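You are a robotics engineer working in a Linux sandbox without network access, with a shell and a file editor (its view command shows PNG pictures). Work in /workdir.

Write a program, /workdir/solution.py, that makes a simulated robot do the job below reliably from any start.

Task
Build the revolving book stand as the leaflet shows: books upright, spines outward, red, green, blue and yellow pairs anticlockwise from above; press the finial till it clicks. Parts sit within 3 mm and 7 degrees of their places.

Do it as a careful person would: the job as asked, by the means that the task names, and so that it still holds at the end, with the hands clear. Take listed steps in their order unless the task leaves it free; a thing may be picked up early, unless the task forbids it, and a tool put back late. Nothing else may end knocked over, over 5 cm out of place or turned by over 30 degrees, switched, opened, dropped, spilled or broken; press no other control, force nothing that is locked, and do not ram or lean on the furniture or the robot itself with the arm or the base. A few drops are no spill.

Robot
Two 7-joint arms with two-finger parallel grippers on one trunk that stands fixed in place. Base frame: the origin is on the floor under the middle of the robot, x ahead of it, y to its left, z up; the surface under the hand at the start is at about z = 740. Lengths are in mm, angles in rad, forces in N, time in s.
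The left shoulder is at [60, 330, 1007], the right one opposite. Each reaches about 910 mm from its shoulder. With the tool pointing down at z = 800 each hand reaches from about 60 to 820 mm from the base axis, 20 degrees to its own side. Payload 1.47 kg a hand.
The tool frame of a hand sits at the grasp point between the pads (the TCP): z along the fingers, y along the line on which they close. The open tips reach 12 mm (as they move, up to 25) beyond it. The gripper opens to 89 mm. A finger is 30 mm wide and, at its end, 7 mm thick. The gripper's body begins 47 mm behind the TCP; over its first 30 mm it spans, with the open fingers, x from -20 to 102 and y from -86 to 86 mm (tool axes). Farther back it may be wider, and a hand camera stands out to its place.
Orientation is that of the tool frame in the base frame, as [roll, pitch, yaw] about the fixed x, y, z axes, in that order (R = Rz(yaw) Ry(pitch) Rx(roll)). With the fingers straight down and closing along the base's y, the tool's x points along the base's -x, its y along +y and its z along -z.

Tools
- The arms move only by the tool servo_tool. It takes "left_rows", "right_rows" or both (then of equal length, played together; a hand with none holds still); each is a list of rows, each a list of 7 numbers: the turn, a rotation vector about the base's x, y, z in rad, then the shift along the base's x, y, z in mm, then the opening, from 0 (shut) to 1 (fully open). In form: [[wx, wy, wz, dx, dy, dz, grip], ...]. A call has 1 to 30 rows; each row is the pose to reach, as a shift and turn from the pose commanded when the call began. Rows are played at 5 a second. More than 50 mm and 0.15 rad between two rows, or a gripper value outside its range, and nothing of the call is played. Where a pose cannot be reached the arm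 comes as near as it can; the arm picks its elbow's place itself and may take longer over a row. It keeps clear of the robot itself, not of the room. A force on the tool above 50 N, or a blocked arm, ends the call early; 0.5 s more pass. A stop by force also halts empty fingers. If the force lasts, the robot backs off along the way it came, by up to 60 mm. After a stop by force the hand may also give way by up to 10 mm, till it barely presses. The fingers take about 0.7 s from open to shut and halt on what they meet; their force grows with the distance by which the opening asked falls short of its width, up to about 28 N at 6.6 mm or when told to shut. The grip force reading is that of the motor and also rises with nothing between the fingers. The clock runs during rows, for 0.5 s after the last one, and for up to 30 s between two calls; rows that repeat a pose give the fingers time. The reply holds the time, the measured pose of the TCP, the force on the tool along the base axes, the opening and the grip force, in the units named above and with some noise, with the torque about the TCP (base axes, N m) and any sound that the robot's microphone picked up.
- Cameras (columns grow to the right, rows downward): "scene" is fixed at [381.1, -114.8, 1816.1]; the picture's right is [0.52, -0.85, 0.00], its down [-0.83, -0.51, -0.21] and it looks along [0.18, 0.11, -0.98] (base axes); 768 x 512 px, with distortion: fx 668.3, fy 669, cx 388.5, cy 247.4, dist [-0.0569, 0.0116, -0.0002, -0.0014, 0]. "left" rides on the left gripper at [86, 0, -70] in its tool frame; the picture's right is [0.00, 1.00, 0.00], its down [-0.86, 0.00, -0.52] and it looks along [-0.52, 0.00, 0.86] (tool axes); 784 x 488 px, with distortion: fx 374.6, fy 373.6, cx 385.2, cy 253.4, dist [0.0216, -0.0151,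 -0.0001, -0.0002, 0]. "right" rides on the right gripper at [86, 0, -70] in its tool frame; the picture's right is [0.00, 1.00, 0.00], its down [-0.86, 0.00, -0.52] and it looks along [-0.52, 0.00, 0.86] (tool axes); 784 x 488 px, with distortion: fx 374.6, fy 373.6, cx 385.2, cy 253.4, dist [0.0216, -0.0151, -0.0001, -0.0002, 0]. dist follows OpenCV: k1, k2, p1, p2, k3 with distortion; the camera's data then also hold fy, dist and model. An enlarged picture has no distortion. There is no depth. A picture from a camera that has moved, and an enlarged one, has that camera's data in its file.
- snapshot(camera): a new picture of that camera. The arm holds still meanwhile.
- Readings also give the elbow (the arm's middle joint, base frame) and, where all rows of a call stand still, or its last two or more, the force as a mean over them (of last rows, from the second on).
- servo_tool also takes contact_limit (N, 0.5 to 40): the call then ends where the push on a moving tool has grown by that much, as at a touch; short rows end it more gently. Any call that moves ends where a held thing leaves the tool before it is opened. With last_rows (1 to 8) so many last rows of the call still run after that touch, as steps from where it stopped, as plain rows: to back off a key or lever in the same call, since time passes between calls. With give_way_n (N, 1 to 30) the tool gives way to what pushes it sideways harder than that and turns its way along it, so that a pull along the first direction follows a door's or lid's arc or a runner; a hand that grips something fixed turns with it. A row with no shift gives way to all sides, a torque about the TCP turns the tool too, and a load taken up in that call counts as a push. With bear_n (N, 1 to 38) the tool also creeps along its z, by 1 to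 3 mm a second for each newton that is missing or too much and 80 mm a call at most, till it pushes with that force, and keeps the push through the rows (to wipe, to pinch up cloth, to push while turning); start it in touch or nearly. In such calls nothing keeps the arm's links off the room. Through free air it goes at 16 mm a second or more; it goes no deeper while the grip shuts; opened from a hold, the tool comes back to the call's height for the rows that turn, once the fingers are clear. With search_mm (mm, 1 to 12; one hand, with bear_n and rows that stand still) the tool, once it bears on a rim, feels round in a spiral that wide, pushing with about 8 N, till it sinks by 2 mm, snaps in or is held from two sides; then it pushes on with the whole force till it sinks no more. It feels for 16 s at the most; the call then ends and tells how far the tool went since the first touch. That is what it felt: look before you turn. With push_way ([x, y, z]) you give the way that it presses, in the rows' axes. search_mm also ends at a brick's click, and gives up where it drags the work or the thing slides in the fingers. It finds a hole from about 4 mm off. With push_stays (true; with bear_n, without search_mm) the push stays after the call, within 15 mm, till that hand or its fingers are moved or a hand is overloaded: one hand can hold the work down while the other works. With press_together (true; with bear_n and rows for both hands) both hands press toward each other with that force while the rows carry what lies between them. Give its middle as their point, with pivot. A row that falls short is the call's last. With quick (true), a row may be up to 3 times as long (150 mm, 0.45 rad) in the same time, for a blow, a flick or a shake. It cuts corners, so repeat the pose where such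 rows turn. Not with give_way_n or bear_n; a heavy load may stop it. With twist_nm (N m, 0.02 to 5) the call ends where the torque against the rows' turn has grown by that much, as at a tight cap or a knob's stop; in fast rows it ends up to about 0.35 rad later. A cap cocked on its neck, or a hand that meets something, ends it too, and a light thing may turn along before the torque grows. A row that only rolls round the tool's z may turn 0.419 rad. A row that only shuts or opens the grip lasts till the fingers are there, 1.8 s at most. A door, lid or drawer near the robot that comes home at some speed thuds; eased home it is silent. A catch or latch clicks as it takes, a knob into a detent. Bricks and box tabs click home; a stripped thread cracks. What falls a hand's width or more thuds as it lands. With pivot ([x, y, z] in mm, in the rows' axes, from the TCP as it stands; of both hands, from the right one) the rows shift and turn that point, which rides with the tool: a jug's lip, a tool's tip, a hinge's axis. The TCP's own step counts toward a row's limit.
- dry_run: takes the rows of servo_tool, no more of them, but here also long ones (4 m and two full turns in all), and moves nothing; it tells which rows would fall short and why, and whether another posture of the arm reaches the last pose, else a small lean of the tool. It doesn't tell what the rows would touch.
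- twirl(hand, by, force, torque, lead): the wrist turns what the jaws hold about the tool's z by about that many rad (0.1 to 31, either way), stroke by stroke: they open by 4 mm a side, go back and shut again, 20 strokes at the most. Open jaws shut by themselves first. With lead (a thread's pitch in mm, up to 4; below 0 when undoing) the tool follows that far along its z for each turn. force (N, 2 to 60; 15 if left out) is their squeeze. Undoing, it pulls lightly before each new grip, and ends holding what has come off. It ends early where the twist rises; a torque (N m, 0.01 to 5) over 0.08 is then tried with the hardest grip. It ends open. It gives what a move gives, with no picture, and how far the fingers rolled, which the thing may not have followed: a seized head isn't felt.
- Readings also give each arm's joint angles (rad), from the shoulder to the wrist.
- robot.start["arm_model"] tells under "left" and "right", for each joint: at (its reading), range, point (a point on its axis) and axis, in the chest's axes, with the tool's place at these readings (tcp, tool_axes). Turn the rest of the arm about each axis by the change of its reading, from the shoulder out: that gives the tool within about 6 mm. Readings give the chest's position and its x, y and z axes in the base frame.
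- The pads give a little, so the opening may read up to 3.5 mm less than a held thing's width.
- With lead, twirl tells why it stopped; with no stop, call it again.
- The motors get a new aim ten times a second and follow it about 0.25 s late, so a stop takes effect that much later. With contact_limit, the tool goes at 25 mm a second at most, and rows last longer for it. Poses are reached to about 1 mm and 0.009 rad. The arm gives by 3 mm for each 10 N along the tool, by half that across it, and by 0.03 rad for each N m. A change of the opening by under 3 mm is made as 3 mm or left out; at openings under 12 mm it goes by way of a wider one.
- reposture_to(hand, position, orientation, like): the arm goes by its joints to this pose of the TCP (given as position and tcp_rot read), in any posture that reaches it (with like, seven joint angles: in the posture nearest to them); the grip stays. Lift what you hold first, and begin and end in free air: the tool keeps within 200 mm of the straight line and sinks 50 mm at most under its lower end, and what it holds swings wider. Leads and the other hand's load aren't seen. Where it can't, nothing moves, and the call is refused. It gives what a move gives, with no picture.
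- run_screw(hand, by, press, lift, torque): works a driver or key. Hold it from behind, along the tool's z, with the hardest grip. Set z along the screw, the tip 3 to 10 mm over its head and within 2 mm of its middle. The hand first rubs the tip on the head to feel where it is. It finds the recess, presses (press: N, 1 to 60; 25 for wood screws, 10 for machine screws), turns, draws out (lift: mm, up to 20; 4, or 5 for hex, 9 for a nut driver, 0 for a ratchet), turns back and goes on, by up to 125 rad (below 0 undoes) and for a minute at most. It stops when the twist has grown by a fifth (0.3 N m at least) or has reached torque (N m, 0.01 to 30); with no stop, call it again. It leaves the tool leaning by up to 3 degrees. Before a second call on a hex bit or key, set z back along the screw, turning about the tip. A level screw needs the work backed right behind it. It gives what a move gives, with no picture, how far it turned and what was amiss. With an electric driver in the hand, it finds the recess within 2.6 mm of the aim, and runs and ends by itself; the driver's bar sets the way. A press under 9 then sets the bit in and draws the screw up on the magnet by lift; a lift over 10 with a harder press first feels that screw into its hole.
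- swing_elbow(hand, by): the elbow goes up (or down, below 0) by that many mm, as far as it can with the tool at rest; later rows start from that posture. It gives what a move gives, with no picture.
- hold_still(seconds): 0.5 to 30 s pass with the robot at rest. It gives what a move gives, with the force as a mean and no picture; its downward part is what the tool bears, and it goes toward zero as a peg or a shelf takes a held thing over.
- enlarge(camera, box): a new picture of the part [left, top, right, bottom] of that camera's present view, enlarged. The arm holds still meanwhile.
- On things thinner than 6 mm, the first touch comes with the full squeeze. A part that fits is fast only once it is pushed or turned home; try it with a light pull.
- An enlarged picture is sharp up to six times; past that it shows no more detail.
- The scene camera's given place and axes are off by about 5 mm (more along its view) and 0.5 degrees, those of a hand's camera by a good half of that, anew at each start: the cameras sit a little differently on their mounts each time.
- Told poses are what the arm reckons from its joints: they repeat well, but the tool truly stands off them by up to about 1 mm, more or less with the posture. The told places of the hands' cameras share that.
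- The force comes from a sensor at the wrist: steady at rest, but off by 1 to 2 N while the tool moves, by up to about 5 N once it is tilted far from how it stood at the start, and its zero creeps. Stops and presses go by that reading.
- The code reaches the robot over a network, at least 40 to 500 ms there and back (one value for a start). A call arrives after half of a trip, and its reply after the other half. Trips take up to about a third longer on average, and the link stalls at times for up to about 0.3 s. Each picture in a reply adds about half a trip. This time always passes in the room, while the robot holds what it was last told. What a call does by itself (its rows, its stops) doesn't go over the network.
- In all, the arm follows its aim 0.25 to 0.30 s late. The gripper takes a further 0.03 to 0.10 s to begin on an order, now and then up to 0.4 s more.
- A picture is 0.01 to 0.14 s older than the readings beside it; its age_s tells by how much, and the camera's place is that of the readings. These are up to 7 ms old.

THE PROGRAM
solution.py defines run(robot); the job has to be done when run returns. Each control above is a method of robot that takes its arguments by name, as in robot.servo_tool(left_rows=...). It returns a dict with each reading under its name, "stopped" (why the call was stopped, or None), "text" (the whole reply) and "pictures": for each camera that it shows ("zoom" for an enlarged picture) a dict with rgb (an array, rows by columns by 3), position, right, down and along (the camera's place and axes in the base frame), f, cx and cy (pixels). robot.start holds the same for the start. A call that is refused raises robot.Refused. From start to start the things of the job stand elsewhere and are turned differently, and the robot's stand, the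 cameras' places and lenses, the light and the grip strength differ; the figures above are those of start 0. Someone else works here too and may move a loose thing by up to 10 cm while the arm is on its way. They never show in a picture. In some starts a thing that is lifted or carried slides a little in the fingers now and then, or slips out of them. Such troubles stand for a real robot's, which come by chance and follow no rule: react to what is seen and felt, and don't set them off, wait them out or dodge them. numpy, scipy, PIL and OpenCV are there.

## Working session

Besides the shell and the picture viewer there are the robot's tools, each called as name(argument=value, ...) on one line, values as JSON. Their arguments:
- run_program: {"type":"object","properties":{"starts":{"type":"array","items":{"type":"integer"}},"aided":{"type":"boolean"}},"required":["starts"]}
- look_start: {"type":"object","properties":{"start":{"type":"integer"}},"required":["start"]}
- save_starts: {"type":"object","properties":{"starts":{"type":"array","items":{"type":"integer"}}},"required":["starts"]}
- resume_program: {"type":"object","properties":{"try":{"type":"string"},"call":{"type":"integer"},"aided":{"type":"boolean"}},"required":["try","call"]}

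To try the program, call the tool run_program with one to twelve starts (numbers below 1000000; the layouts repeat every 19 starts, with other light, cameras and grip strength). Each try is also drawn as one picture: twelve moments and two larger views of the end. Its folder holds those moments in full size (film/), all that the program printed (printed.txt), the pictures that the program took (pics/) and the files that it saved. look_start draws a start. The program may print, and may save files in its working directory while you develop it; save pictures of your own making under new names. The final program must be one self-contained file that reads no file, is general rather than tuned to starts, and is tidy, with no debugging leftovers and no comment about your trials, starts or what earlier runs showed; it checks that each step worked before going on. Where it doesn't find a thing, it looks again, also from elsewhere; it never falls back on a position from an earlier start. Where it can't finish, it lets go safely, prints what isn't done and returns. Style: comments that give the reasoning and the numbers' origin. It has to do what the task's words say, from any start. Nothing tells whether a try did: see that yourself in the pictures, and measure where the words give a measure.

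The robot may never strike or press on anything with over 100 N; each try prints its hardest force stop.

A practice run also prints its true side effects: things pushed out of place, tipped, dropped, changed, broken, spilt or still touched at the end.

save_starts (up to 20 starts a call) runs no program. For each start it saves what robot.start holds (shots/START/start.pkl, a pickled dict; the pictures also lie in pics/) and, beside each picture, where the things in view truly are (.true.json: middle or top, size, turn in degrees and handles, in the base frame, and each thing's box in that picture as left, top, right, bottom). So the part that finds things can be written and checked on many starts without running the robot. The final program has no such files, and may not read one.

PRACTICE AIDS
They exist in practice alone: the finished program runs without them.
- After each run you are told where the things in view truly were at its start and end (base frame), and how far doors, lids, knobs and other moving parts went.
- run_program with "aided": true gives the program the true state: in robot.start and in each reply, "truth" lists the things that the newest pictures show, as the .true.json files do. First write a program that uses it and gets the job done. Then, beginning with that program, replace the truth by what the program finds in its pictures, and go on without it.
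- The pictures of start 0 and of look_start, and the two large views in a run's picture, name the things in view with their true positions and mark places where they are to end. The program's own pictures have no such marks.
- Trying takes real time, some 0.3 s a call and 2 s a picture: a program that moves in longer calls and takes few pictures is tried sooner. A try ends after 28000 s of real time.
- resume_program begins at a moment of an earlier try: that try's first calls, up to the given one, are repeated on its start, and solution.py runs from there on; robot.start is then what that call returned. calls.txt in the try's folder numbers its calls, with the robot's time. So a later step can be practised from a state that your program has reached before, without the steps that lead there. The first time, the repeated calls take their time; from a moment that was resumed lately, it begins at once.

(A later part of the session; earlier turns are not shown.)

```bash
cd /workdir && ls runs | tail -15 && cat src/40_job.py
```

```text
022_start72
022_start73
022_start74
023_start75
023_start76
023_start77
023_start78
023_start79
023_start80
023_start81
023_start82
023_start83
023_start84
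023_start85
023_start86
# ---------------------------------------------------------------------------------------------
# The leaflet's steps.
# ---------------------------------------------------------------------------------------------

# Places on the lower deck's +x side; the other three sides are the same, turned. The books'
# places come from fitting the leaflet's drawings: spines flush with the partition's end.
PARTITION_SEAT = upright([*SLOT_AT, PLATE - SLOT_DEPTH])
POST_SEAT = upright([HOLE_AT, HOLE_AT, PLATE - PIN_DEPTH])
BOOK_SEATS = [upright([44.8, 7.7, PLATE]), upright([44.8, 39.6, PLATE])]
ATTEMPTS = 12


def on_side(side, seat):
    return upright([0, 0, 0], side * PI / 2) @ seat


def next_offset(misses, offset, pushed, pitch):
    """Where to aim after a miss. A tapered lead-in pushes the load toward its hole, so such a push
    is followed, twice at most. Else the aims spread outward evenly, as a sunflower's seeds lie."""
    if 0.5 < norm(pushed[:2]) < 2 and misses % 3:
        return offset + 1.5 * at_height(pushed, 0)
    return pitch * np.sqrt(misses) * turn_z(2.4 * misses)[:, 0]


class Job(Bench):
    """Each step starts from what is seen to be there, so it can be repeated after a mishap."""

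    def __init__(self, robot):
        super().__init__(robot)
        self.flaws = {}

    def steps(self):
        left, right = self.left, self.right
        # Side 2 faces the robot, as the red pair faces the reader in the leaflet.
        books = [(f"{cover} book {number + 1}", cover, on_side(side + 2, seat))
                 for side, cover in enumerate(PAIRS) for number, seat in enumerate(BOOK_SEATS)]
        return [("looking the kit over", left, self.look_over),
                ("the foot", left, self.site_foot),
                ("the bearing ring", left, self.fit_ring),
                ("the lower deck", left, self.fit_lower_deck),
                ("setting up the right camera", right, self.set_up_right),
                *[(f"partition {side + 1}", left, partial(self.fit_partition, side)) for side in range(4)],
                *[(f"post {side + 1}", right, partial(self.fit_post, side)) for side in range(4)],
                *[(book[0], right, partial(self.fit_book, *book)) for book in books],
                *[(f"checking {book[0]}", right, partial(self.fit_book, *book)) for book in reversed(books)],
                ("the top deck", left, self.fit_top_deck),
                ("the finial", left, self.fit_finial)]

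    def work(self, steps):
        for done, step in enumerate(steps):
            if not self.attempt(*step):
                print("Not done:", ", ".join(name for name, _, _ in steps[done:]))
                break
        for flaw in self.flaws.values():
            print("Not right:", flaw)
        for hand in (self.left, self.right):
            for action in (self.free, self.let_go, self.park):
                try:
                    action(hand)
                except (Trouble, self.robot.Refused) as trouble:
                    print(f"clearing the {hand.side} hand: {trouble}")

    def attempt(self, name, hand, step):
        """Does a step; after any trouble it frees the hand, looks afresh and tries again."""
        self.hints, self.tried, self.doubted = [], [], []
        place = None
        for attempt in range(ATTEMPTS):
            idle = None
            try:
                if attempt and self.table:
                    self.recover(hand, place, attempt)
                self.use(hand)
                idle = hand.aim
                step()
                return True
            except (Trouble, self.robot.Refused) as trouble:
                print(f"{name}, attempt {attempt + 1}: {trouble}")
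                self.tried += [self.trying] if self.trying else []
                self.trying = None
                if not attempt or idle not in (None, hand.aim):
                    place = self.working.pose.p
        return False

    def recover(self, hand, place, attempt):
        """Looks where the trouble arose, and over ever more of the table while a part is missing."""
        self.free(self.working)
        self.use(hand)
        self.look_round(hand, place, attempt)
        for looker in (hand, self.left if hand is self.right else self.right):
            if any(shape in PARTS_OF[hand.side] for shape, _ in self.missing()):
                self.survey(looker, attempt)

    def free(self, hand):
        """Puts a load back where it came from. After a slip the fingers may have shut on the spindle."""
        if hand.thing:
            self.set_down(hand, hand.thing.home)
        elif hand.opening > hand.asked_opening + 3:
            hand.set_opening(hand.opening + 9)

    def let_go(self, hand):
        """The last resort: lowers a load where it is until it rests."""
        if hand.thing:
            hand.lower(TABLE)
            hand.release()

    def wanted(self, shape, cover=None, ease=lambda thing: 0):
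        """A loose part of a kind: one that has fallen beside the stand, where it may be in the way,
        or else the easiest."""
        found = self.loose_ones(shape, cover)
        if not found:
            raise Trouble(f"no {Thing(shape, None, cover)} is in sight")
        return max(found, key=lambda thing: (norm((thing.middle - self.spindle)[:2]) < 150, ease(thing)))

    def arrived(self, shape, goal, cover=None, within=(3, 3, 4)):
        """A loose part that is at its place already, as when it slipped on the last stretch."""
        self.hints.append(Thing(shape, goal))
        return next((thing for thing in self.loose_ones(shape, cover) if thing.pose.R[2, 2] > 0.995
                     and (abs(goal.inverse()(thing.pose.p)) < within).all()), None)

    def leave(self, hand, goal):
        """Lets go, and looks whether the part sits within 3 mm of its place."""
        thing = hand.thing
        hand.release()
        hand.rise(CROSSING + 30 * (thing.shape is TOP_DECK))
        thing.pose = goal
        for aside, least in ((0, SEEN), (45, FAINT)):
            if aside:
                hand.go(hand.beside(hand.aim, aside))
            fit = self.fit(thing, [hand.look(thing.cloud)], 0.5, 0.5, 0.015, 0.015)
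            if fit.support > least and norm(fit.pose.p - goal.p) < 3:
                thing.pose = fit.pose
                return
        raise Trouble(f"the {thing} does not sit in its place")

    def build_in(self, thing, seat=None):
        self.loose.remove(thing)
        self.built.append(thing)
        thing.seat = seat

    def look_over(self):
        for hand in (self.right, self.left):
            if not self.overviews[hand.side]:
                self.survey(hand)
        self.calibrate_on(self.left, self.wanted(LOWER_DECK))
        self.loose = [thing for thing in self.loose if thing.shape is LOWER_DECK or thing.shape in PARTS_OF["right"]]
        self.review(self.left)

    def set_up_right(self):
        self.calibrate_on(self.right, self.deck)
        self.loose = [thing for thing in self.loose if thing.shape in PARTS_OF["left"]]
        self.survey(self.right)

    # ----- Parts that go over the spindle -----

    def site_foot(self):
        """The foot stays where it is if both arms reach all round it, nothing tall is near and it
        does not hem the finial in; else it goes to the nearest bare spot where that holds."""
        foot = self.wanted(FOOT)
        places, bare = self.spots(foot)
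        places = np.vstack([foot.pose.p, places[bare > 76]])
        tall = self.obstacles(foot)
        lack = (np.maximum(135 - distances(places, tall[tall[:, 2] > DECK_SEAT + 8]), 0)
                + np.maximum(distances(places, SHOULDER["left"][None]) - 610, 0)
                + np.maximum(distances(places, SHOULDER["right"][None]) - 540, 0))
        for finial in self.loose_ones(FINIAL):
            if not self.rate_grasps(self.left, any_grasps(finial), self.obstacles(finial), 3):
                lack += np.maximum(115 - distances(places, finial.middle[None]), 0)
        best = np.argmin(lack + 0.02 * distances(places, places[:1]) + 5 * (np.arange(len(places)) > 0))
        if best:
            self.take(self.left, foot)
            self.set_down(self.left, upright(places[best], foot.pose.yaw))
            for ring in self.loose_ones(RING):
                if norm(ring.pose.p - places[0]) < 30:
                    ring.pose = ring.pose.shifted(places[best] - places[0])

    def see_foot(self, hand, yaw, aside):
        """Finds the spindle, with the load held so far aside as not to hide the foot."""
        foot = self.wanted(FOOT)
        hand.travel(hand.beside(hand.holding_at(upright(at_height(self.spindle, CROSSING), yaw)), aside))
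        fit = self.fit(foot, [hand.look(foot.cloud)], 2.5, 0, 0, 0, upright(self.spindle))
        if fit.support < SEEN:
            self.loose.remove(foot)
            raise Trouble("the foot is not where it was")
        foot.pose = fit.pose

    def thread(self, hand, yaw, z):
        """Lowers the load over the spindle, whose tip is a lead-in of 2 mm, to the height z."""
        thing, offset = hand.thing, np.zeros(3)
        hand.travel(hand.holding_at(upright(at_height(self.spindle, SPINDLE_TOP + 18), yaw)))
        for count in range(12):
            if count % 3 == 0:
                self.see_load(hand)
                if thing.shape is FINIAL:
                    self.see_deck(hand)
            hand.settle(upright(at_height(self.spindle + offset, SPINDLE_TOP + 2.5), yaw))
            before = thing.pose.p
            if self.put(hand, z, 5):
                return
            offset = next_offset(count + 1, offset, thing.pose.p - before, 1.0)
            hand.go(hand.aim.shifted(UP * (SPINDLE_TOP + 8 - thing.pose.p[2])), speed=60)
        raise Trouble(f"the {thing} does not go down the spindle")

    def fit_ring(self):
        self.site_foot()
        hand, height = self.left, TABLE + FOOT_HEIGHT
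        if not self.arrived(RING, upright(at_height(self.spindle, height)), within=6):
            ring = self.wanted(RING)
            self.take(hand, ring)
            self.see_foot(hand, ring.pose.yaw, 0)
            # The spindle nears the palm 68 mm down; from there the ring slides the rest by itself.
            self.thread(hand, ring.pose.yaw, SPINDLE_TOP - 66)
            self.leave(hand, upright(at_height(self.spindle, height)))

    def fit_lower_deck(self):
        hand, foot, deck = self.left, self.wanted(FOOT), self.wanted(LOWER_DECK)
        if not self.arrived(LOWER_DECK, upright(at_height(self.spindle, DECK_SEAT))):
            self.fit_ring()
            # The stand would cover, or bar the gripper from, a finial that lies close by.
            finial = self.wanted(FINIAL)
            if norm((finial.middle - self.spindle)[:2]) < 175:
                self.take(hand, finial, any_grasps)
                self.set_aside(hand, hand, finial_grasps)
            self.take(hand, deck)
            self.see_foot(hand, 0.0, 175)
            self.thread(hand, 0.0, DECK_SEAT)
            self.leave(hand, upright(at_height(self.spindle, DECK_SEAT)))
        self.deck = deck
        self.loose = [thing for thing in self.loose if thing.shape not in (FOOT, RING, LOWER_DECK)]
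        self.built = [foot, Thing(RING, foot.pose.shifted(UP * FOOT_HEIGHT)), deck]

    def fit_top_deck(self):
        hand, top = self.left, self.wanted(TOP_DECK)
        if not self.arrived(TOP_DECK, upright(at_height(self.spindle, TOP_SEAT), self.deck.pose.yaw)):
            # The top deck will hide the stand, so this hand measures it beforehand.
            hand.travel(tool_pose(at_height(self.spindle, 980), hand.bearing(self.spindle)), opening=FULL_OPENING)
            self.see_deck(hand)
            self.take(hand, top)
            yaw = top.pose.yaw + wrap(self.deck.pose.yaw - top.pose.yaw, PI / 2)
            self.thread(hand, yaw, TOP_SEAT)
            self.leave(hand, upright(at_height(self.spindle, TOP_SEAT), yaw))
        for thing in self.built:
            thing.seat = top.pose.inverse() @ thing.pose
        self.build_in(top)
        self.deck = top

    def fit_finial(self):
        hand, goal = self.left, upright(at_height(self.spindle, FINIAL_SEAT))
        if any(finial.top < SPINDLE_TOP + 8 for finial in self.loose_ones(FINIAL)) or not self.see_finial(hand, goal):
            self.take(hand, self.wanted(FINIAL), finial_grasps)
            hand.clicked = False
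            # A tilted hand clears the top deck only across the middle of a side.
            yaws = self.deck.pose.yaw - heading_of(hand.holding_at(goal)) + np.arange(4) * PI / 2
            self.thread(hand, self.easiest(hand, [upright(goal.p + UP * 20, yaw) for yaw in yaws]).yaw, SPINDLE_TOP - 7)
            hand.release(50)
            if not self.see_finial(hand, goal):
                raise Trouble("the finial is not on the spindle")
        self.press_finial(hand)
        if not (hand.clicked and self.see_finial(hand, goal)):
            raise Trouble("the finial has not clicked home")

    def see_finial(self, hand, goal):
        """Goes above the spindle; True if the finial stands on it."""
        hand.rise(SPINDLE_TOP + 45)
        hand.travel(tool_pose(at_height(goal.p, SPINDLE_TOP + 70), hand.bearing(goal.p)), opening=50)
        return best_fit(FINIAL, goal, [hand.look(goal(FINIAL.cloud))], np.array([1, 1, 2, 0.02, 0.02, 0])).support > 0.6

    def press_finial(self, hand):
        """Presses with the shut fingertips, about 4 N harder at each step, until the click is heard.
        The arm bends sideways under the push, so it is steered not to drag the stand along."""
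        hand.set_opening(0)
        above, idle = hand.aim, hand.force
        hand.feel(above.shifted(-UP * 18), 25, 4)
        hand.feel(above.shifted(-UP * 32), 7, 4)
        for _ in range(16):
            push = hand.force - idle
            if hand.clicked or push[2] > 37:
                break
            hand.play(hand.leg(hand.aim, hand.aim.shifted(at_height(0.15 * push, -2)), 4))
        hand.go(above, speed=60)

    # ----- Parts that stand on the lower deck -----

    def see_deck(self, hand):
        view = hand.look(self.deck.cloud)
        if not self.see_stand([view]):
            raise Trouble("the stand is not where it was")
        return view

    def easiest(self, hand, goals):
        """Of like goals the one with room for the hand, the camera outward and the wrist at ease."""
        def ease(goal):
            tool, outward = hand.holding_at(goal), at_height(goal.p - self.spindle, 0)
            return (min(hand.room(points, tool, hand.grasp.opening), 10) - 0.3 * hand.strain(tool)
                    - tool.R[2, 2] * tool.R[:, 0] @ outward / (norm(outward) + 1))
        points = self.obstacles(hand.thing)
        return max(goals, key=ease)

    def carry(self, hand, goal):
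        """Brings the load above its place on the deck. It goes low and round the stand, on the side
        away from the table's edge, so as not to be carried over the work."""
        end = hand.lifted(hand.holding_at(goal), POST_TIPS + 12)
        start, goal = (complex(*(pose.p - self.spindle)[:2]) for pose in (hand.aim, end))
        if abs(start) < 160 or max(hand.aim.R[2, 2], end.R[2, 2]) > -0.99:
            return hand.travel(end)
        tops = [thing.top for thing in self.others(hand.thing, *self.built)]
        hand.rise(max([TRAY + 70] + tops + [TRAY + shape.size[2] for shape, _ in self.missing()]) + 14)
        first, last = np.angle(start), np.angle(goal)
        if abs(last - first) > 3.4 and abs(last) > 2.4:
            last = first + wrap(last - first)
        # The way meets and leaves a circle of 160 mm round the spindle along its tangents.
        last = np.clip(first, last - 0.9, last + 0.9)
        first += np.clip(last - first, *np.arccos(160 / abs(start)) * np.array([-1, 1]))
        via = [at_height(self.spindle + 160 * turn_z(angle)[:, 0], hand.aim.p[2])
               for angle in np.linspace(first, last, 8)]
        high = Pose(at_height(via[-1], max(end.p[2], hand.aim.p[2])), end.R)
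        hand.go(high, via)
        hand.ease()
        hand.go(end)

    def plug(self, hand, shape, seat, turns, within):
        """Sets a partition or post into its 9 mm deep socket. Sliding it about would only turn the
        deck along, so after a miss it is lifted and tried again a little to one side."""
        thing = self.arrived(shape, self.deck.pose @ seat)
        if not thing:
            thing = self.wanted(shape)
            self.take(hand, thing, post_grasps if shape is POST else plain_grasps)
            seat = self.deck.pose.inverse() @ self.easiest(
                hand, [self.deck.pose @ seat @ upright([0, 0, 0], 2 * PI * k / turns) for k in range(turns)])
            self.carry(hand, self.deck.pose @ seat)
            self.see_load(hand)
            self.see_deck(hand)
            offset, pitch = np.zeros(3), 0.33 if hand.aim.R[2, 2] < -0.99 else 0.8
            for count in range(24):
                if count % 3 == 0:
                    hand.go(hand.holding_at(self.deck.pose @ seat.shifted(at_height(0.1 * seat.p, 26))), speed=120)
                    self.see_load(hand)
                    self.see_deck(hand)
                goal = self.deck.pose @ seat
                hand.settle(goal.shifted(UP * 11 + offset), within)
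                before = thing.pose.p
                if self.put(hand, goal.p[2], 7 if count else 4):
                    break
                offset = next_offset(count + 1, offset, thing.pose.p - before, pitch)
                hand.go(hand.aim.shifted(UP * (goal.p[2] + 12 - thing.pose.p[2])))
            else:
                raise Trouble(f"the {thing} does not go into the deck")
            self.leave(hand, goal)
        self.build_in(thing, seat)

    def fit_partition(self, side):
        self.plug(self.left, PARTITION, on_side(side, PARTITION_SEAT), 2, 0.35)

    def fit_post(self, side):
        self.plug(self.right, POST, on_side(side, POST_SEAT), 16, 0.6)

    def fit_book(self, name, cover, seat):
        """Brings a book to its seat; if one is there already, sees that it has not been disturbed."""
        hand = self.right
        for book in [thing for thing in self.built if thing.cover and norm(thing.seat.p - seat.p) < 12]:
            self.built.remove(book)
            self.loose.append(book)
        book = self.arrived(BOOK, self.deck.pose @ seat @ Pose([12, 0, 0]), cover, (20, 5, 4))
        if not book or book.pose.angle_to(self.deck.pose @ seat) > 0.25:
            book = self.wanted(BOOK, cover, lambda book: max(
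                [-99] + [worth for worth, _ in self.rate_grasps(hand, book_grasps(book), self.obstacles(book))]))
            self.take(hand, book, book_grasps)
            self.shelve(hand, seat @ Pose([BOOK_OUT, 0, 0]))
        off = self.push_book(hand, book, seat)
        self.flaws.pop(name, None)
        if norm(off.p) > 3 or abs(off.yaw) > np.radians(7):
            self.flaws[name] = f"{name} stands {norm(off.p):.1f} mm and {abs(np.degrees(off.yaw)):.0f} degrees off"
        self.build_in(book, seat @ off)

    def shelve(self, hand, seat):
        """Stands the book in the hand on the deck. It comes down leaning 2 degrees outward, onto the
        deck's edge, so that it settles inward when let go and cannot rock off."""
        self.hints.append(Thing(BOOK, self.deck.pose @ seat))
        seat = nudged(seat, [0, 0, 0, 0, 0.035, 0], BOOK.middle)
        self.carry(hand, self.deck.pose @ seat)
        self.see_load(hand)
        self.see_deck(hand)
        hand.settle(self.deck.pose @ seat.shifted(UP * 92), 1.0)
        if hand.feel(hand.holding_at(self.deck.pose @ seat.shifted(UP * 9)), 25, 4):
            raise Trouble(f"the {hand.thing} met something on its way down")
        self.see_load(hand)
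        self.see_deck(hand)
        goal = self.deck.pose @ seat
        for _ in range(4):
            hand.settle(goal.shifted(UP * 5))
            hand.lower(goal.p[2], 3)
            # A book that has sagged in the fingers meanwhile leans the wrong way.
            self.see_load(hand)
            if hand.thing.pose.p[2] < goal.p[2] + 3 and hand.thing.pose.angle_to(goal) < 0.035:
                hand.release(30)
                return hand.go(hand.aim.shifted(goal.R[:, 0] * 8 + UP * 22), speed=60)
        raise Trouble(f"the {hand.thing} does not go down onto the deck")

    def see_book(self, hand, book, seat):
        """How a book on the deck stands against its seat."""
        was = self.deck.pose.inverse() @ book.pose
        view = self.see_deck(hand)
        guess = self.deck.pose @ upright(at_height(was.p, PLATE), was.yaw)
        fit = self.fit(book, [view], 1.2, 0.2, 0.004, 0.03, guess)
        if fit.support < 0.65:
            fit = max(fit, self.fit(book, [view], 4, 0.2, 0.004, 0.06, guess), key=lambda fit: fit.support)
        if fit.support < SEEN:
            raise Trouble(f"the {book} does not stand on the deck")
        book.pose = fit.pose
        if spine_evidence(book, [view], self.others(book)) < -0.4:
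            book.pose = book.pose @ BOOK_REVERSED
            raise Trouble(f"the {book} stands with its spine inward")
        return (self.deck.pose @ seat).inverse() @ book.pose

    def push_book(self, hand, book, seat):
        """Pushes a book home by its spine, 14 mm above the deck so that it cannot tip. The sides
        of the two fingertips, a little apart, keep it square. Returns how it then stands."""
        opening = 12.0
        tips = tool_pose([25, 0, 14], 0.0, -0.14) @ Pose([15, 0, -tip_reach(opening)])
        hand.travel(hand.lifted(self.deck.pose @ seat @ tips), opening=opening)
        off = self.see_book(hand, book, seat)
        for _ in range(4):
            if off.p[0] < 1.5:
                break
            # The spine follows about half of the tips' sideways travel. A book that needs much
            # steering is pushed halfway, and looked at again.
            goal, aside = self.deck.pose @ seat, off([25, 0, 0])[1]
            out = 12 if off.p[0] > 17 and (abs(aside) > 0.9 or abs(off.yaw) > 0.017) else 0.5
            start = goal @ Pose([off.p[0] + 4, aside, 0]) @ tips
            hand.go(hand.lifted(start, POST_TIPS))
            if hand.feel(start, 25, 5):
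                raise Trouble(f"the fingers met something on their way to the {book}")
            hand.feel(goal @ Pose([out, aside - np.clip(1.8 * aside, -4, 4), 0]) @ tips, 15, 6)
            book.pose = goal @ Pose([goal.inverse()((hand.pose @ tips.inverse()).p)[0], 0, 0])
            hand.go(hand.aim.shifted(goal.R[:, 0] * 8), speed=60)
            hand.rise()
            off = self.see_book(hand, book, seat)
        if off.p[0] > 3:
            raise Trouble(f"the {book} does not go home")
        return off


def run(robot):
    job = Job(robot)
    job.work(job.steps())
```

```bash
cd /workdir && cat src/30_bench.py
```

```text
# ---------------------------------------------------------------------------------------------
# The workbench: what stands where, and taking things up.
# ---------------------------------------------------------------------------------------------

# Where the TCP goes (x, y, heading) for the pictures that cover each arm's half of the table.
LOOKOUTS = {"left": [(330, 290, -0.4), (400, 20, 0.3), (580, 130, 0.0), (520, 330, -1.5)],
            "right": [(330, -480, 0.4), (330, -200, -0.3), (600, -250, 0.0), (530, -520, 1.5)]}
FINDERS = {FOOT: find_foot, LOWER_DECK: find_lower_deck, TOP_DECK: find_top_deck, PARTITION: find_partitions,
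           RING: find_ring, FINIAL: find_finial, BOOK: find_books, POST: find_posts}
PARTS_OF = {"left": list(FINDERS)[:6], "right": list(FINDERS)[6:]}
KIT = ([(shape, None) for shape in [FOOT, RING, LOWER_DECK, TOP_DECK, FINIAL] + [PARTITION, POST] * 4]
       + [(BOOK, cover) for cover in PAIRS * 2])
# The support of a fit from which a thing counts as seen, and the least that will do with other signs.
SEEN, FAINT = 0.45, 0.27


def rest(thing, eye):
    """Pictures tell lean and distance least well, so a thing that is nearly level at nearly the
    height of a known surface is put there, along the line of sight. Posts lean in their rack."""
    racked = thing.shape is POST and thing.stands
    if norm(thing.slant) < 0.035 and not racked:
        thing.turn_by(thing.slant)
    above = min((thing.bottom - level for level in (TABLE, TRAY + 2 * racked, DECK_SEAT + PLATE)), key=abs)
    if abs(above) < 4:
        way = thing.middle - eye
        thing.pose = thing.pose.shifted(-above * way / way[2])


class Bench:
    def __init__(self, robot):
        self.robot, self.left, self.right = robot, Hand(robot, "left"), Hand(robot, "right")
        self.loose, self.built = [], []
        self.overviews = {"left": [], "right": []}
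        self.table = None
        self.deck = None                    # the uppermost deck that is on the spindle
        self.working = self.trying = None   # the arm at work, and the grasp it is going for
        # Within one step: where a lost part may well be, grasps that failed, places that proved empty.
        self.hints, self.tried, self.doubted = [], [], []

    @property
    def spindle(self):
        hubs = [self.deck] if self.deck else self.loose_ones(FOOT)
        return at_height(hubs[0].pose.p, TABLE) if hubs else np.zeros(3)

    def loose_ones(self, shape, cover=None):
        return [thing for thing in self.loose if thing.shape is shape and cover in (None, thing.cover)]

    def others(self, *things):
        return [other for other in self.loose + self.built if other not in things]

    def obstacles(self, *ignored):
        return np.vstack([thing.cloud for thing in self.others(*ignored) + self.table.fixtures])

    def missing(self):
        return list((Counter(KIT) - Counter((thing.shape, thing.cover) for thing in self.others())).elements())

    def use(self, hand):
        """Only one arm works at a time; the other waits at its own side of the table."""
        if self.working not in (None, hand):
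            self.park(self.working)
        self.working = hand

    def park(self, hand):
        hand.travel(tool_pose([300, 570 * hand.sign, 1060], 0.0))

    # ----- Looking -----

    def fit(self, thing, views, shift, rise, lean, yaw, guess=None):
        """Fits a thing whose place, height, lean and yaw are known to about these amounts."""
        guess = thing.at(guess or thing.pose)
        spread = np.sqrt(np.square([[shift, shift, rise], [lean, lean, yaw]]) @ guess.pose.R ** 2).ravel()
        spread[5] *= not isinstance(thing.shape, Turned)
        near = [other for other in self.others(thing, self.working.thing) if norm(other.middle - guess.middle) < 170]
        return best_fit(thing.shape, guess.pose, views, spread, thing.shape.middle, near)

    def recognise(self, thing, views, doubt=3.0, fallen=False):
        """Fits a thing that is known to within `doubt` mm and returns the support."""
        guesses, lean, yaw = [thing.pose], 0.015 if thing.shape in (POST, PARTITION) else 0.004, 0.015 * doubt
        if fallen or norm(thing.slant) > 0.03:
            lean = yaw = 0.1 if fallen else yaw
        if thing.shape is FINIAL and not fallen:
            # It is too small to tell from afar which way round it lies.
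            floor = at_height(thing.middle, thing.bottom)
            guesses, yaw = guesses + [upright(floor)] + [lying_finial(floor, k * PI / 3) for k in range(6)], 0.35
        fit = max((self.fit(thing, views, doubt, 3, lean, yaw, guess) for guess in guesses), key=lambda f: f.support)
        if fit.support > FAINT:
            thing.pose = fit.pose
            thing.simplify()
        return fit.support

    def read_book(self, book, views):
        """Tells a book's cover, turns its pose the right way round and up, and returns the support.
        Glare can wash a cover out, so what is known of the book holds unless the views gainsay it."""
        screens, lean, ways = self.others(book), 0.004 if norm(book.slant) < 0.03 else 0.03, []
        trust = 0.08 if book.cover else 0
        book.cover = cover_of(book, views, screens)
        if not book.cover:
            return 0.0
        for way, bonus in ((book.at(book.pose), trust), (book.at(book.pose @ BOOK_REVERSED), 0)):
            if label_is_low(way, views, screens):
                way.turn_by([PI, 0, 0])
            fit = self.fit(book, views, 1.5, 2, lean, 0.03, way.pose)
            ways.append((fit.support + 0.3 * spine_evidence(book.at(fit.pose), views, screens) + bonus, fit))
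        fit = max(ways, key=lambda pair: pair[0])[1]
        book.pose = fit.pose
        # The blue cloth has a book's colour and edges enough, but no pages.
        return fit.support - np.fmax(shown_on(book, book.cover, PAGES + BOOK.middle, views, screens) - 0.15, 0)

    def take_stock(self, views, shapes, fallen=False):
        """Looks for the missing things of these shapes: places that fit by colour, then by outline."""
        for shape in shapes:
            wanted = [cover for kind, cover in self.missing() if kind is shape]
            if not wanted:
                continue
            plan = Plan(views, self.others() + self.table.boards, self.table.area)
            trials = [(score, pose, False) for score, pose in FINDERS[shape](plan)]
            trials += [(0.55, hint.pose, False) for hint in self.hints + self.table.racked if hint.shape is shape]
            for cover in set(wanted) if fallen else []:
                rivals = {other for _, other in self.missing()} - {cover, None}
                trials += [(score, pose, True) for score, pose in find_fallen(
                    Thing(shape, Pose(), cover), views, self.others() + self.table.fixtures, rivals, self.table.area)]
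            rated = []
            for score, pose, anyhow in trials:
                thing = Thing(shape, pose)
                if not self.taken(thing):
                    support = self.recognise(thing, views, 3, anyhow)
                    if shape is BOOK and anyhow and support > FAINT:
                        support = self.read_book(thing, views)
                    # One view alone is easily fooled, as by a tray's rim seen end on.
                    score += support - 0.3 * max(1.8 - sum(view.sees(thing.cloud).mean() for view in views), 0)
                    score -= 0.15 * sum(norm(place - thing.middle) < 10 for place in self.doubted)
                    if support > FAINT and score > 1.0:
                        rated.append((score, thing))
            found = []
            for _, thing in sorted(rated, key=lambda pair: -pair[0]):
                if len(found) < len(wanted) and not self.taken(thing) and self.possible(thing):
                    found.append(thing)
                    self.loose.append(thing)
            for book in found if shape is BOOK else []:
                self.read_book(book, views)
                if not book.cover or sum(thing.cover == book.cover for thing in self.others()) > 2:
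                    self.loose.remove(book)

    def taken(self, thing):
        """Whether a supposed thing is only a known one over again, or a drawing on the leaflet."""
        return (any(distances(thing.middle[None], board.cloud)[0] < 8 for board in self.table.boards)
                or any(norm(thing.middle - other.middle) < 20 and FOOT not in (other.shape, thing.shape)
                       for other in self.others()))

    def possible(self, thing):
        """Whether a thing can truly be there: not sunk into the table or into another part."""
        cloud = thing.cloud
        return (thing.bottom > TABLE - 7 and (thing.stands or thing.shape not in BROAD)
                and sum((gaps_to(cloud, other.pose, other.shape.boxes) == 0).mean() for other in self.others(thing)) < 0.15)

    def restock(self, views, things, shapes, fallen):
        """Checks that these things are still where they were, and looks for those that are not."""
        for thing in things:
            if self.recognise(thing, views) < SEEN:
                self.loose.remove(thing)
        self.take_stock(views, shapes, fallen)

    def survey(self, hand, attempt=0):
        """Looks over an arm's half of the table, on later attempts from other places."""
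        self.use(hand)
        aside = turn_z(2.4 * attempt)[:, 1] * 50 * (attempt > 1)
        views = []
        for x, y, heading in LOOKOUTS[hand.side]:
            lookout = tool_pose(aside + [x, y, 1070], heading, CAMERA_TILT)
            if not views and not self.overviews[hand.side]:
                hand.straighten(lookout)
            hand.travel(lookout, opening=0)
            views.append(hand.look())
        hand.balance = np.median([view.felt_balance() for view in views], axis=0)
        self.overviews[hand.side] = views
        self.review(hand, attempt > 0)

    def review(self, hand, fallen=False):
        """Lists what an arm's overviews show: its own parts, or after a mishap any that are missing."""
        self.table = Table(self.overviews["left"] + self.overviews["right"])
        own = PARTS_OF[hand.side]
        self.restock(self.overviews[hand.side], [thing for thing in self.loose if thing.shape in own],
                     FINDERS if fallen else own, fallen)

    def look_round(self, hand, place, attempt=0):
        """Looks at a place from four sides, and finds out afresh what lies there."""
        views, points = [], self.obstacles()
        headings = np.array([-2.3, -0.77, 0.77, 2.3]) + 0.45 * np.sin(2.4 * attempt)
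        for heading in hand.bearing(place) + headings * (1 if hand.wrist() < 0 else -1):
            # The place shows between the open fingers, which hide only the far corners.
            tool = tool_pose(at_height(place, 960) + 40 * turn_z(heading)[:, 0], heading)
            with suppress(OutOfReach):
                self.view_from(hand, points, tool, FULL_OPENING)
            views.append(hand.look())
        if self.deck and norm((self.spindle - place)[:2]) < 220:
            self.see_stand(views)
        self.restock(views, [thing for thing in self.loose if norm((thing.middle - place)[:2]) < 140], FINDERS, True)

    def see_stand(self, views):
        """Measures the deck, which turns freely on its ring, with all that is on it; True if seen."""
        def likeness(pose):
            parts = [thing.at(pose @ thing.seat) for thing in self.built if thing.seat]
            return sum(np.r_[0, view.shows(part.colours[-1], part.cloud[part.cloud[:, 2] > TOP_SEAT - 35])].mean()
                       + Fit(part.shape, part.pose, [view], np.zeros(6)).support for part in parts for view in views)

        fit = self.fit(self.deck, views, 0.8, 0.5, 0.004, 0.04)
        pose = fit.pose
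        if fit.support < 0.6:
            fit = max((self.fit(self.deck, views, 3, 0.5, 0.004, 0.08, self.deck.pose @ upright([0, 0, 0], yaw))
                       for yaw in np.arange(-0.7, 0.71, 0.14)), key=lambda fit: fit.support)
            # The deck looks the same after a quarter turn, but what stands on it does not.
            pose = max((fit.pose @ upright([0, 0, 0], k * PI / 2) for k in range(4)),
                       key=lambda pose: likeness(pose) - 0.3 * pose.angle_to(self.deck.pose))
        if fit.support < SEEN:
            return False
        self.deck.pose = pose
        for thing in self.built:
            if thing.seat:
                thing.pose = pose @ thing.seat
        return True

    def view_from(self, hand, points, tool, opening):
        """Travels to a pose for a picture, drawing back from the leaflet if need be."""
        tool = hand.lifted(hand.within_reach(tool))
        while clearance(points, tool, opening) < 20:
            tool = tool.shifted([-10, 0, 5])
        hand.travel(tool, opening=opening)

    def calibrate_on(self, hand, deck):
        """Looks at the lower deck from four sides and from one step back."""
        self.use(hand)
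        bearing, height = hand.bearing(deck.pose.p), max(deck.pose.p[2] + 190, CROSSING + 25)
        fits = []
        for heading, back in ((-2.2, 0), (-0.7, 0), (0, 100), (0.8, 0), (2.3, 0)):
            place = at_height(deck.pose.p, height + back / 4) - back * turn_z(bearing)[:, 0]
            hand.travel(tool_pose(place, bearing + heading), opening=48)
            fits.append(self.fit(deck, [hand.look()], 5, 4, 0.01, 0.04))
            if fits[-1].support < 0.65:
                raise Trouble("the lower deck is not where it was seen")
            deck.pose = fits[-1].pose
        deck.pose, misfit = calibrate(hand, fits, DECK_SEAT if self.deck else TRAY)
        if misfit > 1.0:
            hand.mount = Pose()
            raise Trouble("the views of the lower deck disagree")

    # ----- Taking things up and putting them down -----

    def rate_grasps(self, hand, grasps, points, least_room=1.5):
        """Those grasps that have room and have not failed twice, the best first, with their worth."""
        rated = []
        for grasp in grasps:
            room = hand.room(points, grasp, grasp.opening)
            tries = sum(norm(grasp.p - other.p) < 12 and grasp.angle_to(other) < 0.4 for other in self.tried)
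            if room > least_room and tries < 2:
                rated.append((min(room, 12) + 4 * min(room, 2.5) - grasp.cost - 6 * tries - hand.strain(grasp)
                              - 1.2 * abs(hand.wrist(grasp) - hand.wrist()), grasp))
        return sorted(rated, key=lambda pair: -pair[0])

    def choose(self, hand, thing, grasps):
        """Settles on a grasp; True if it is one of `grasps`, not just one to move the thing by."""
        points = self.obstacles(thing)
        wanted = self.rate_grasps(hand, grasps(thing), points)
        rated = wanted or self.rate_grasps(hand, any_grasps(thing), points, 0.5)
        self.trying = rated[0][1] if rated else None
        return bool(wanted)

    def lost(self, thing):
        self.loose.remove(thing)
        self.doubted.append(thing.middle)
        return Trouble(f"the {thing.shape.name} is not where it was seen")

    def sight(self, hand, thing, grasps):
        """Looks closely from beside and then from just above the grasp. Where the two lines of sight
        cross is the thing's height. The closer look comes last, as things may be moved meanwhile."""
        points, eyes, lines = self.obstacles(thing), [], []
        for first in (True, False):
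            self.choose(hand, thing, grasps)
            outward = np.arctan2(*(thing.middle - self.spindle)[1::-1]) + len(self.tried)
            grasp = self.trying or Grasp(tool_pose(thing.middle, outward), 30, 40)
            tool = tool_pose(at_height(grasp([0, 0, 20]), thing.top + 45), heading_of(grasp))
            if first:
                self.view_from(hand, points, hand.beside(tool, 45).shifted(35 * UP), grasp.opening)
            else:
                while clearance(points, tool, grasp.opening) < 15:
                    tool = tool.shifted(5 * UP)
                hand.travel(tool, opening=grasp.opening)
            view, cover = hand.look(np.vstack([thing.cloud + 6 * first, thing.cloud - 6 * first])), thing.cover
            support = self.recognise(thing, [view], 3 if first else 1.5)
            if first and cover and support > FAINT:
                support = self.read_book(thing, [view])
            if support < SEEN or thing.cover != cover:
                raise self.lost(thing)
            eyes.append(view.camera.p)
            lines.append(thing.middle - view.camera.p)
        share = np.linalg.lstsq(np.c_[lines[0], -lines[1]], eyes[1] - eyes[0], rcond=None)[0][1]
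        thing.pose = thing.pose.shifted((share - 1) * lines[1])
        rest(thing, eyes[1])
        if not self.possible(thing):
            raise self.lost(thing)
        if hand.room(points, grasp, grasp.opening) < 5:
            view = hand.look()
            for other in self.others(thing, *self.built):
                if norm(other.middle - thing.middle) < 80 and self.recognise(other, [view], 1.5) > SEEN:
                    rest(other, view.camera.p)

    def pick(self, hand, thing):
        """Takes a thing by the chosen grasp and lifts it clear of its rack or neighbours."""
        grasp = self.trying
        if not grasp:
            raise Trouble(f"there is no room for the fingers round the {thing}")
        way = unit(UP - grasp.R[:, 1] * grasp.R[2, 1])
        ready = grasp.shifted(way / way[2] * (hand.aim.p[2] - 12 - grasp.p[2]))
        if hand.aim.angle_to(ready) > 0.2:
            ready = grasp.shifted(way / way[2] * (thing.top + 10 - lowest(grasp, finger_boxes(grasp.opening))))
            hand.travel(hand.lifted(ready), opening=grasp.opening)
            blocked = hand.feel(ready, 25, 5)
        else:
            blocked = hand.go(ready, opening=grasp.opening)
        idle = hand.force, hand.twist
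        if blocked or (hand.feel(grasp, 25, 5) and (hand.pose.p - grasp.p) @ way > 2.5):
            raise Trouble(f"the fingers met something on their way to the {thing}")
        hand.set_opening(0)
        if abs(hand.opening - grasp.width) > 3.5:
            hand.set_opening(grasp.opening)
            raise Trouble(f"the fingers missed the {thing}")
        # The pads square the thing to the line on which they close, and centre it.
        closing = hand.pose.R[:, 1]
        thing.turn_by(np.cross(grasp.R[:, 1], closing) @ thing.pose.R)
        if thing.shape in SAME_UPSIDE_DOWN and thing.pose.R[:, 2] @ grasp.R[:, 2] > 0:
            thing.turn_by([0, PI, 0])
        hand.thing, hand.grasp, self.trying = thing, grasp, None
        hand.hold(thing.pose.shifted(closing * ((hand.pose.p - thing.middle) @ closing)))
        thing.home = thing.pose
        self.hints.append(thing.at(thing.home))
        self.trace_load(hand)
        hand.draw_out(way, *idle)

    def take(self, user, thing, grasps=plain_grasps):
        """Takes a thing by one of `grasps`, after moving it or standing it up if none has room."""
        for _ in range(5):
            hand = self.fetcher(user, thing)
            self.use(hand)
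            self.sight(hand, thing, grasps)
            ready = self.choose(hand, thing, grasps)
            self.pick(hand, thing)
            if ready and hand is user:
                return
            self.set_aside(hand, user, grasps)
            if thing.shape is BOOK and thing.home.R[2, 2] < 0.85:
                # Its label may have been out of sight while it lay.
                hand.travel(thing.pose @ tool_pose([90, 0, 200], 0.0) if thing.stands else hand.aim)
                self.read_book(thing, [hand.look(thing.cloud)])
        raise Trouble(f"the {thing} cannot be got ready")

    def fetcher(self, user, thing):
        """The other arm brings over what lies at the end of this one's reach, if only it can."""
        nearer = self.left if thing.middle[1] > 0 else self.right
        if nearer is not user and norm((thing.middle - SHOULDER[user.side])[:2]) > 600:
            for hand in (user, nearer):
                if self.rate_grasps(hand, any_grasps(thing), self.obstacles(thing)):
                    return hand
        return user

    def fit_load(self, hand, shape, view, shift, swing, guess=None):
        """Fits the load, which may have shifted along and swung about the tool's axes by so much."""
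        spread = (np.array([shift, swing]) @ abs(hand.held.R)).ravel()
        return best_fit(shape, guess or hand.thing.pose, [view], spread, hand.held.inverse()(PADS))

    def trace_load(self, hand):
        """Notes where the load's crosswise edges show before it is lifted, to tell a slide by."""
        shape, view = hand.thing.shape, hand.look(hand.thing.cloud)
        fit = self.fit_load(hand, shape, view, [0.4, 0.5, 0.4], [0.005] * 3)
        if fit.support > SEEN:
            hand.hold(fit.pose)
        for edges in (Edges(shape, hand.thing.pose, view).traced(), shape.edges):
            hand.trace = Shape(shape.name, None, [edges[abs(edges[:, 3:] @ hand.held.R[1]) > 0.6]], [], shape.boxes)
            if len(hand.trace.edges) > 12:
                break

    def see_load(self, hand):
        """Measures how the load sits now. Edges abound, so a slide is believed only if it explains
        three further samples, and any other shift, as from a knock, only if it explains eight."""
        view, slides, rated = hand.look(hand.thing.cloud), np.arange(1.2, 18, 0.3), []
        evidence = np.array([Edges(hand.trace, hand.slid(by), view).evidence() for by in slides])
        evidence *= evidence == ndimage.maximum_filter1d(evidence, 7)
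        for doubt, by, play in [(0, 0, 0.2), (8, 0, 2.5),
                                *[(3 + 0.1 * by, by, 0.2 + 0.06 * by) for by in slides[evidence.argsort()[-3:]]]]:
            fit = self.fit_load(hand, hand.trace, view, [play, 0, play], [0, play / 70, 0], hand.slid(by))
            rated.append((fit.edges[0].evidence() - doubt - 0.3 * fit.stretch, fit.pose))
        hand.hold(max(rated, key=lambda pair: pair[0])[1])
        fit = self.fit_load(hand, hand.thing.shape, view, [0, 0.4, 0], [0.005, 0, 0.005])
        if fit.support < FAINT:
            raise Trouble(f"the {hand.thing} does not sit in the fingers as it should")
        hand.hold(fit.pose)

    def put(self, hand, z, limit):
        """Lowers the load till it rests; True if that is at the height `z`. One that seems to stop
        short may only have slid down in the fingers."""
        hand.lower(z, limit)
        if hand.thing.pose.p[2] > z + 2.5:
            self.see_load(hand)
        return hand.thing.pose.p[2] < z + 3

    def set_down(self, hand, goal):
        hand.travel(hand.lifted(hand.holding_at(goal)))
        if not hand.feel(hand.holding_at(goal.shifted(UP * 24)), 25, 6):
            hand.settle(goal.shifted(UP * 22))
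            hand.lower(goal.p[2], 3)
        hand.release()
        hand.go(hand.aim.shifted(UP * 30), speed=60)
        hand.rise()

    def spots(self, foot=None):
        """Places on the table, and how much bare felt there is round each."""
        places, bare = self.table.spots(foot)
        return places, np.minimum(bare, distances(places, self.obstacles(foot, self.working.thing)))

    def set_aside(self, hand, user, grasps):
        """Puts the load on a roomy spot, away from the stand to be, turned so that the arm `user`
        can take it by one of `grasps`."""
        thing, (places, bare) = hand.thing, self.spots()
        points = np.vstack([self.obstacles(thing)] + [TOP_DECK.cloud + at_height(self.spindle, z)
                                                      for z in np.linspace(DECK_SEAT, TOP_SEAT, 3)])
        lack = (3 * np.maximum(thing.shape.size.max() / 2 + 20 - bare, 0)
                + np.maximum(200 - distances(places, self.spindle[None]), 0)
                + np.maximum(90 - distances(places, points[points[:, 2] > DECK_SEAT + 8]), 0)
                + np.maximum(abs(distances(places, SHOULDER[user.side][None]) - 470) - 160, 0)
                + np.maximum(distances(places, SHOULDER[hand.side][None]) - 680, 0)
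                + 0.02 * distances(places, thing.middle[None]))
        rated = []
        for _ in range(6):
            place, least = places[lack.argmin()], lack.min()
            lack[distances(places, place[None]) < 60] = 999
            for heading in np.arange(12) * PI / 6:
                tool = tool_pose(place, heading, hand.grasp.set_tilt)
                there = thing.at(tool @ hand.held)
                tool = tool.shifted(place - at_height(there.middle, there.bottom))
                there = thing.at(tool @ hand.held)
                there.simplify()
                room, later = hand.room(points, tool, hand.grasp.opening), self.rate_grasps(user, grasps(there), points)
                rated.append((room + 20 * min(room, 4) - hand.strain(tool) - 0.5 * least
                              + (later[0][0] if later else -15), tool))
        self.set_down(hand, max(rated, key=lambda pair: pair[0])[1] @ hand.held)
        thing.simplify()
        rest(thing, thing.middle + UP)
```

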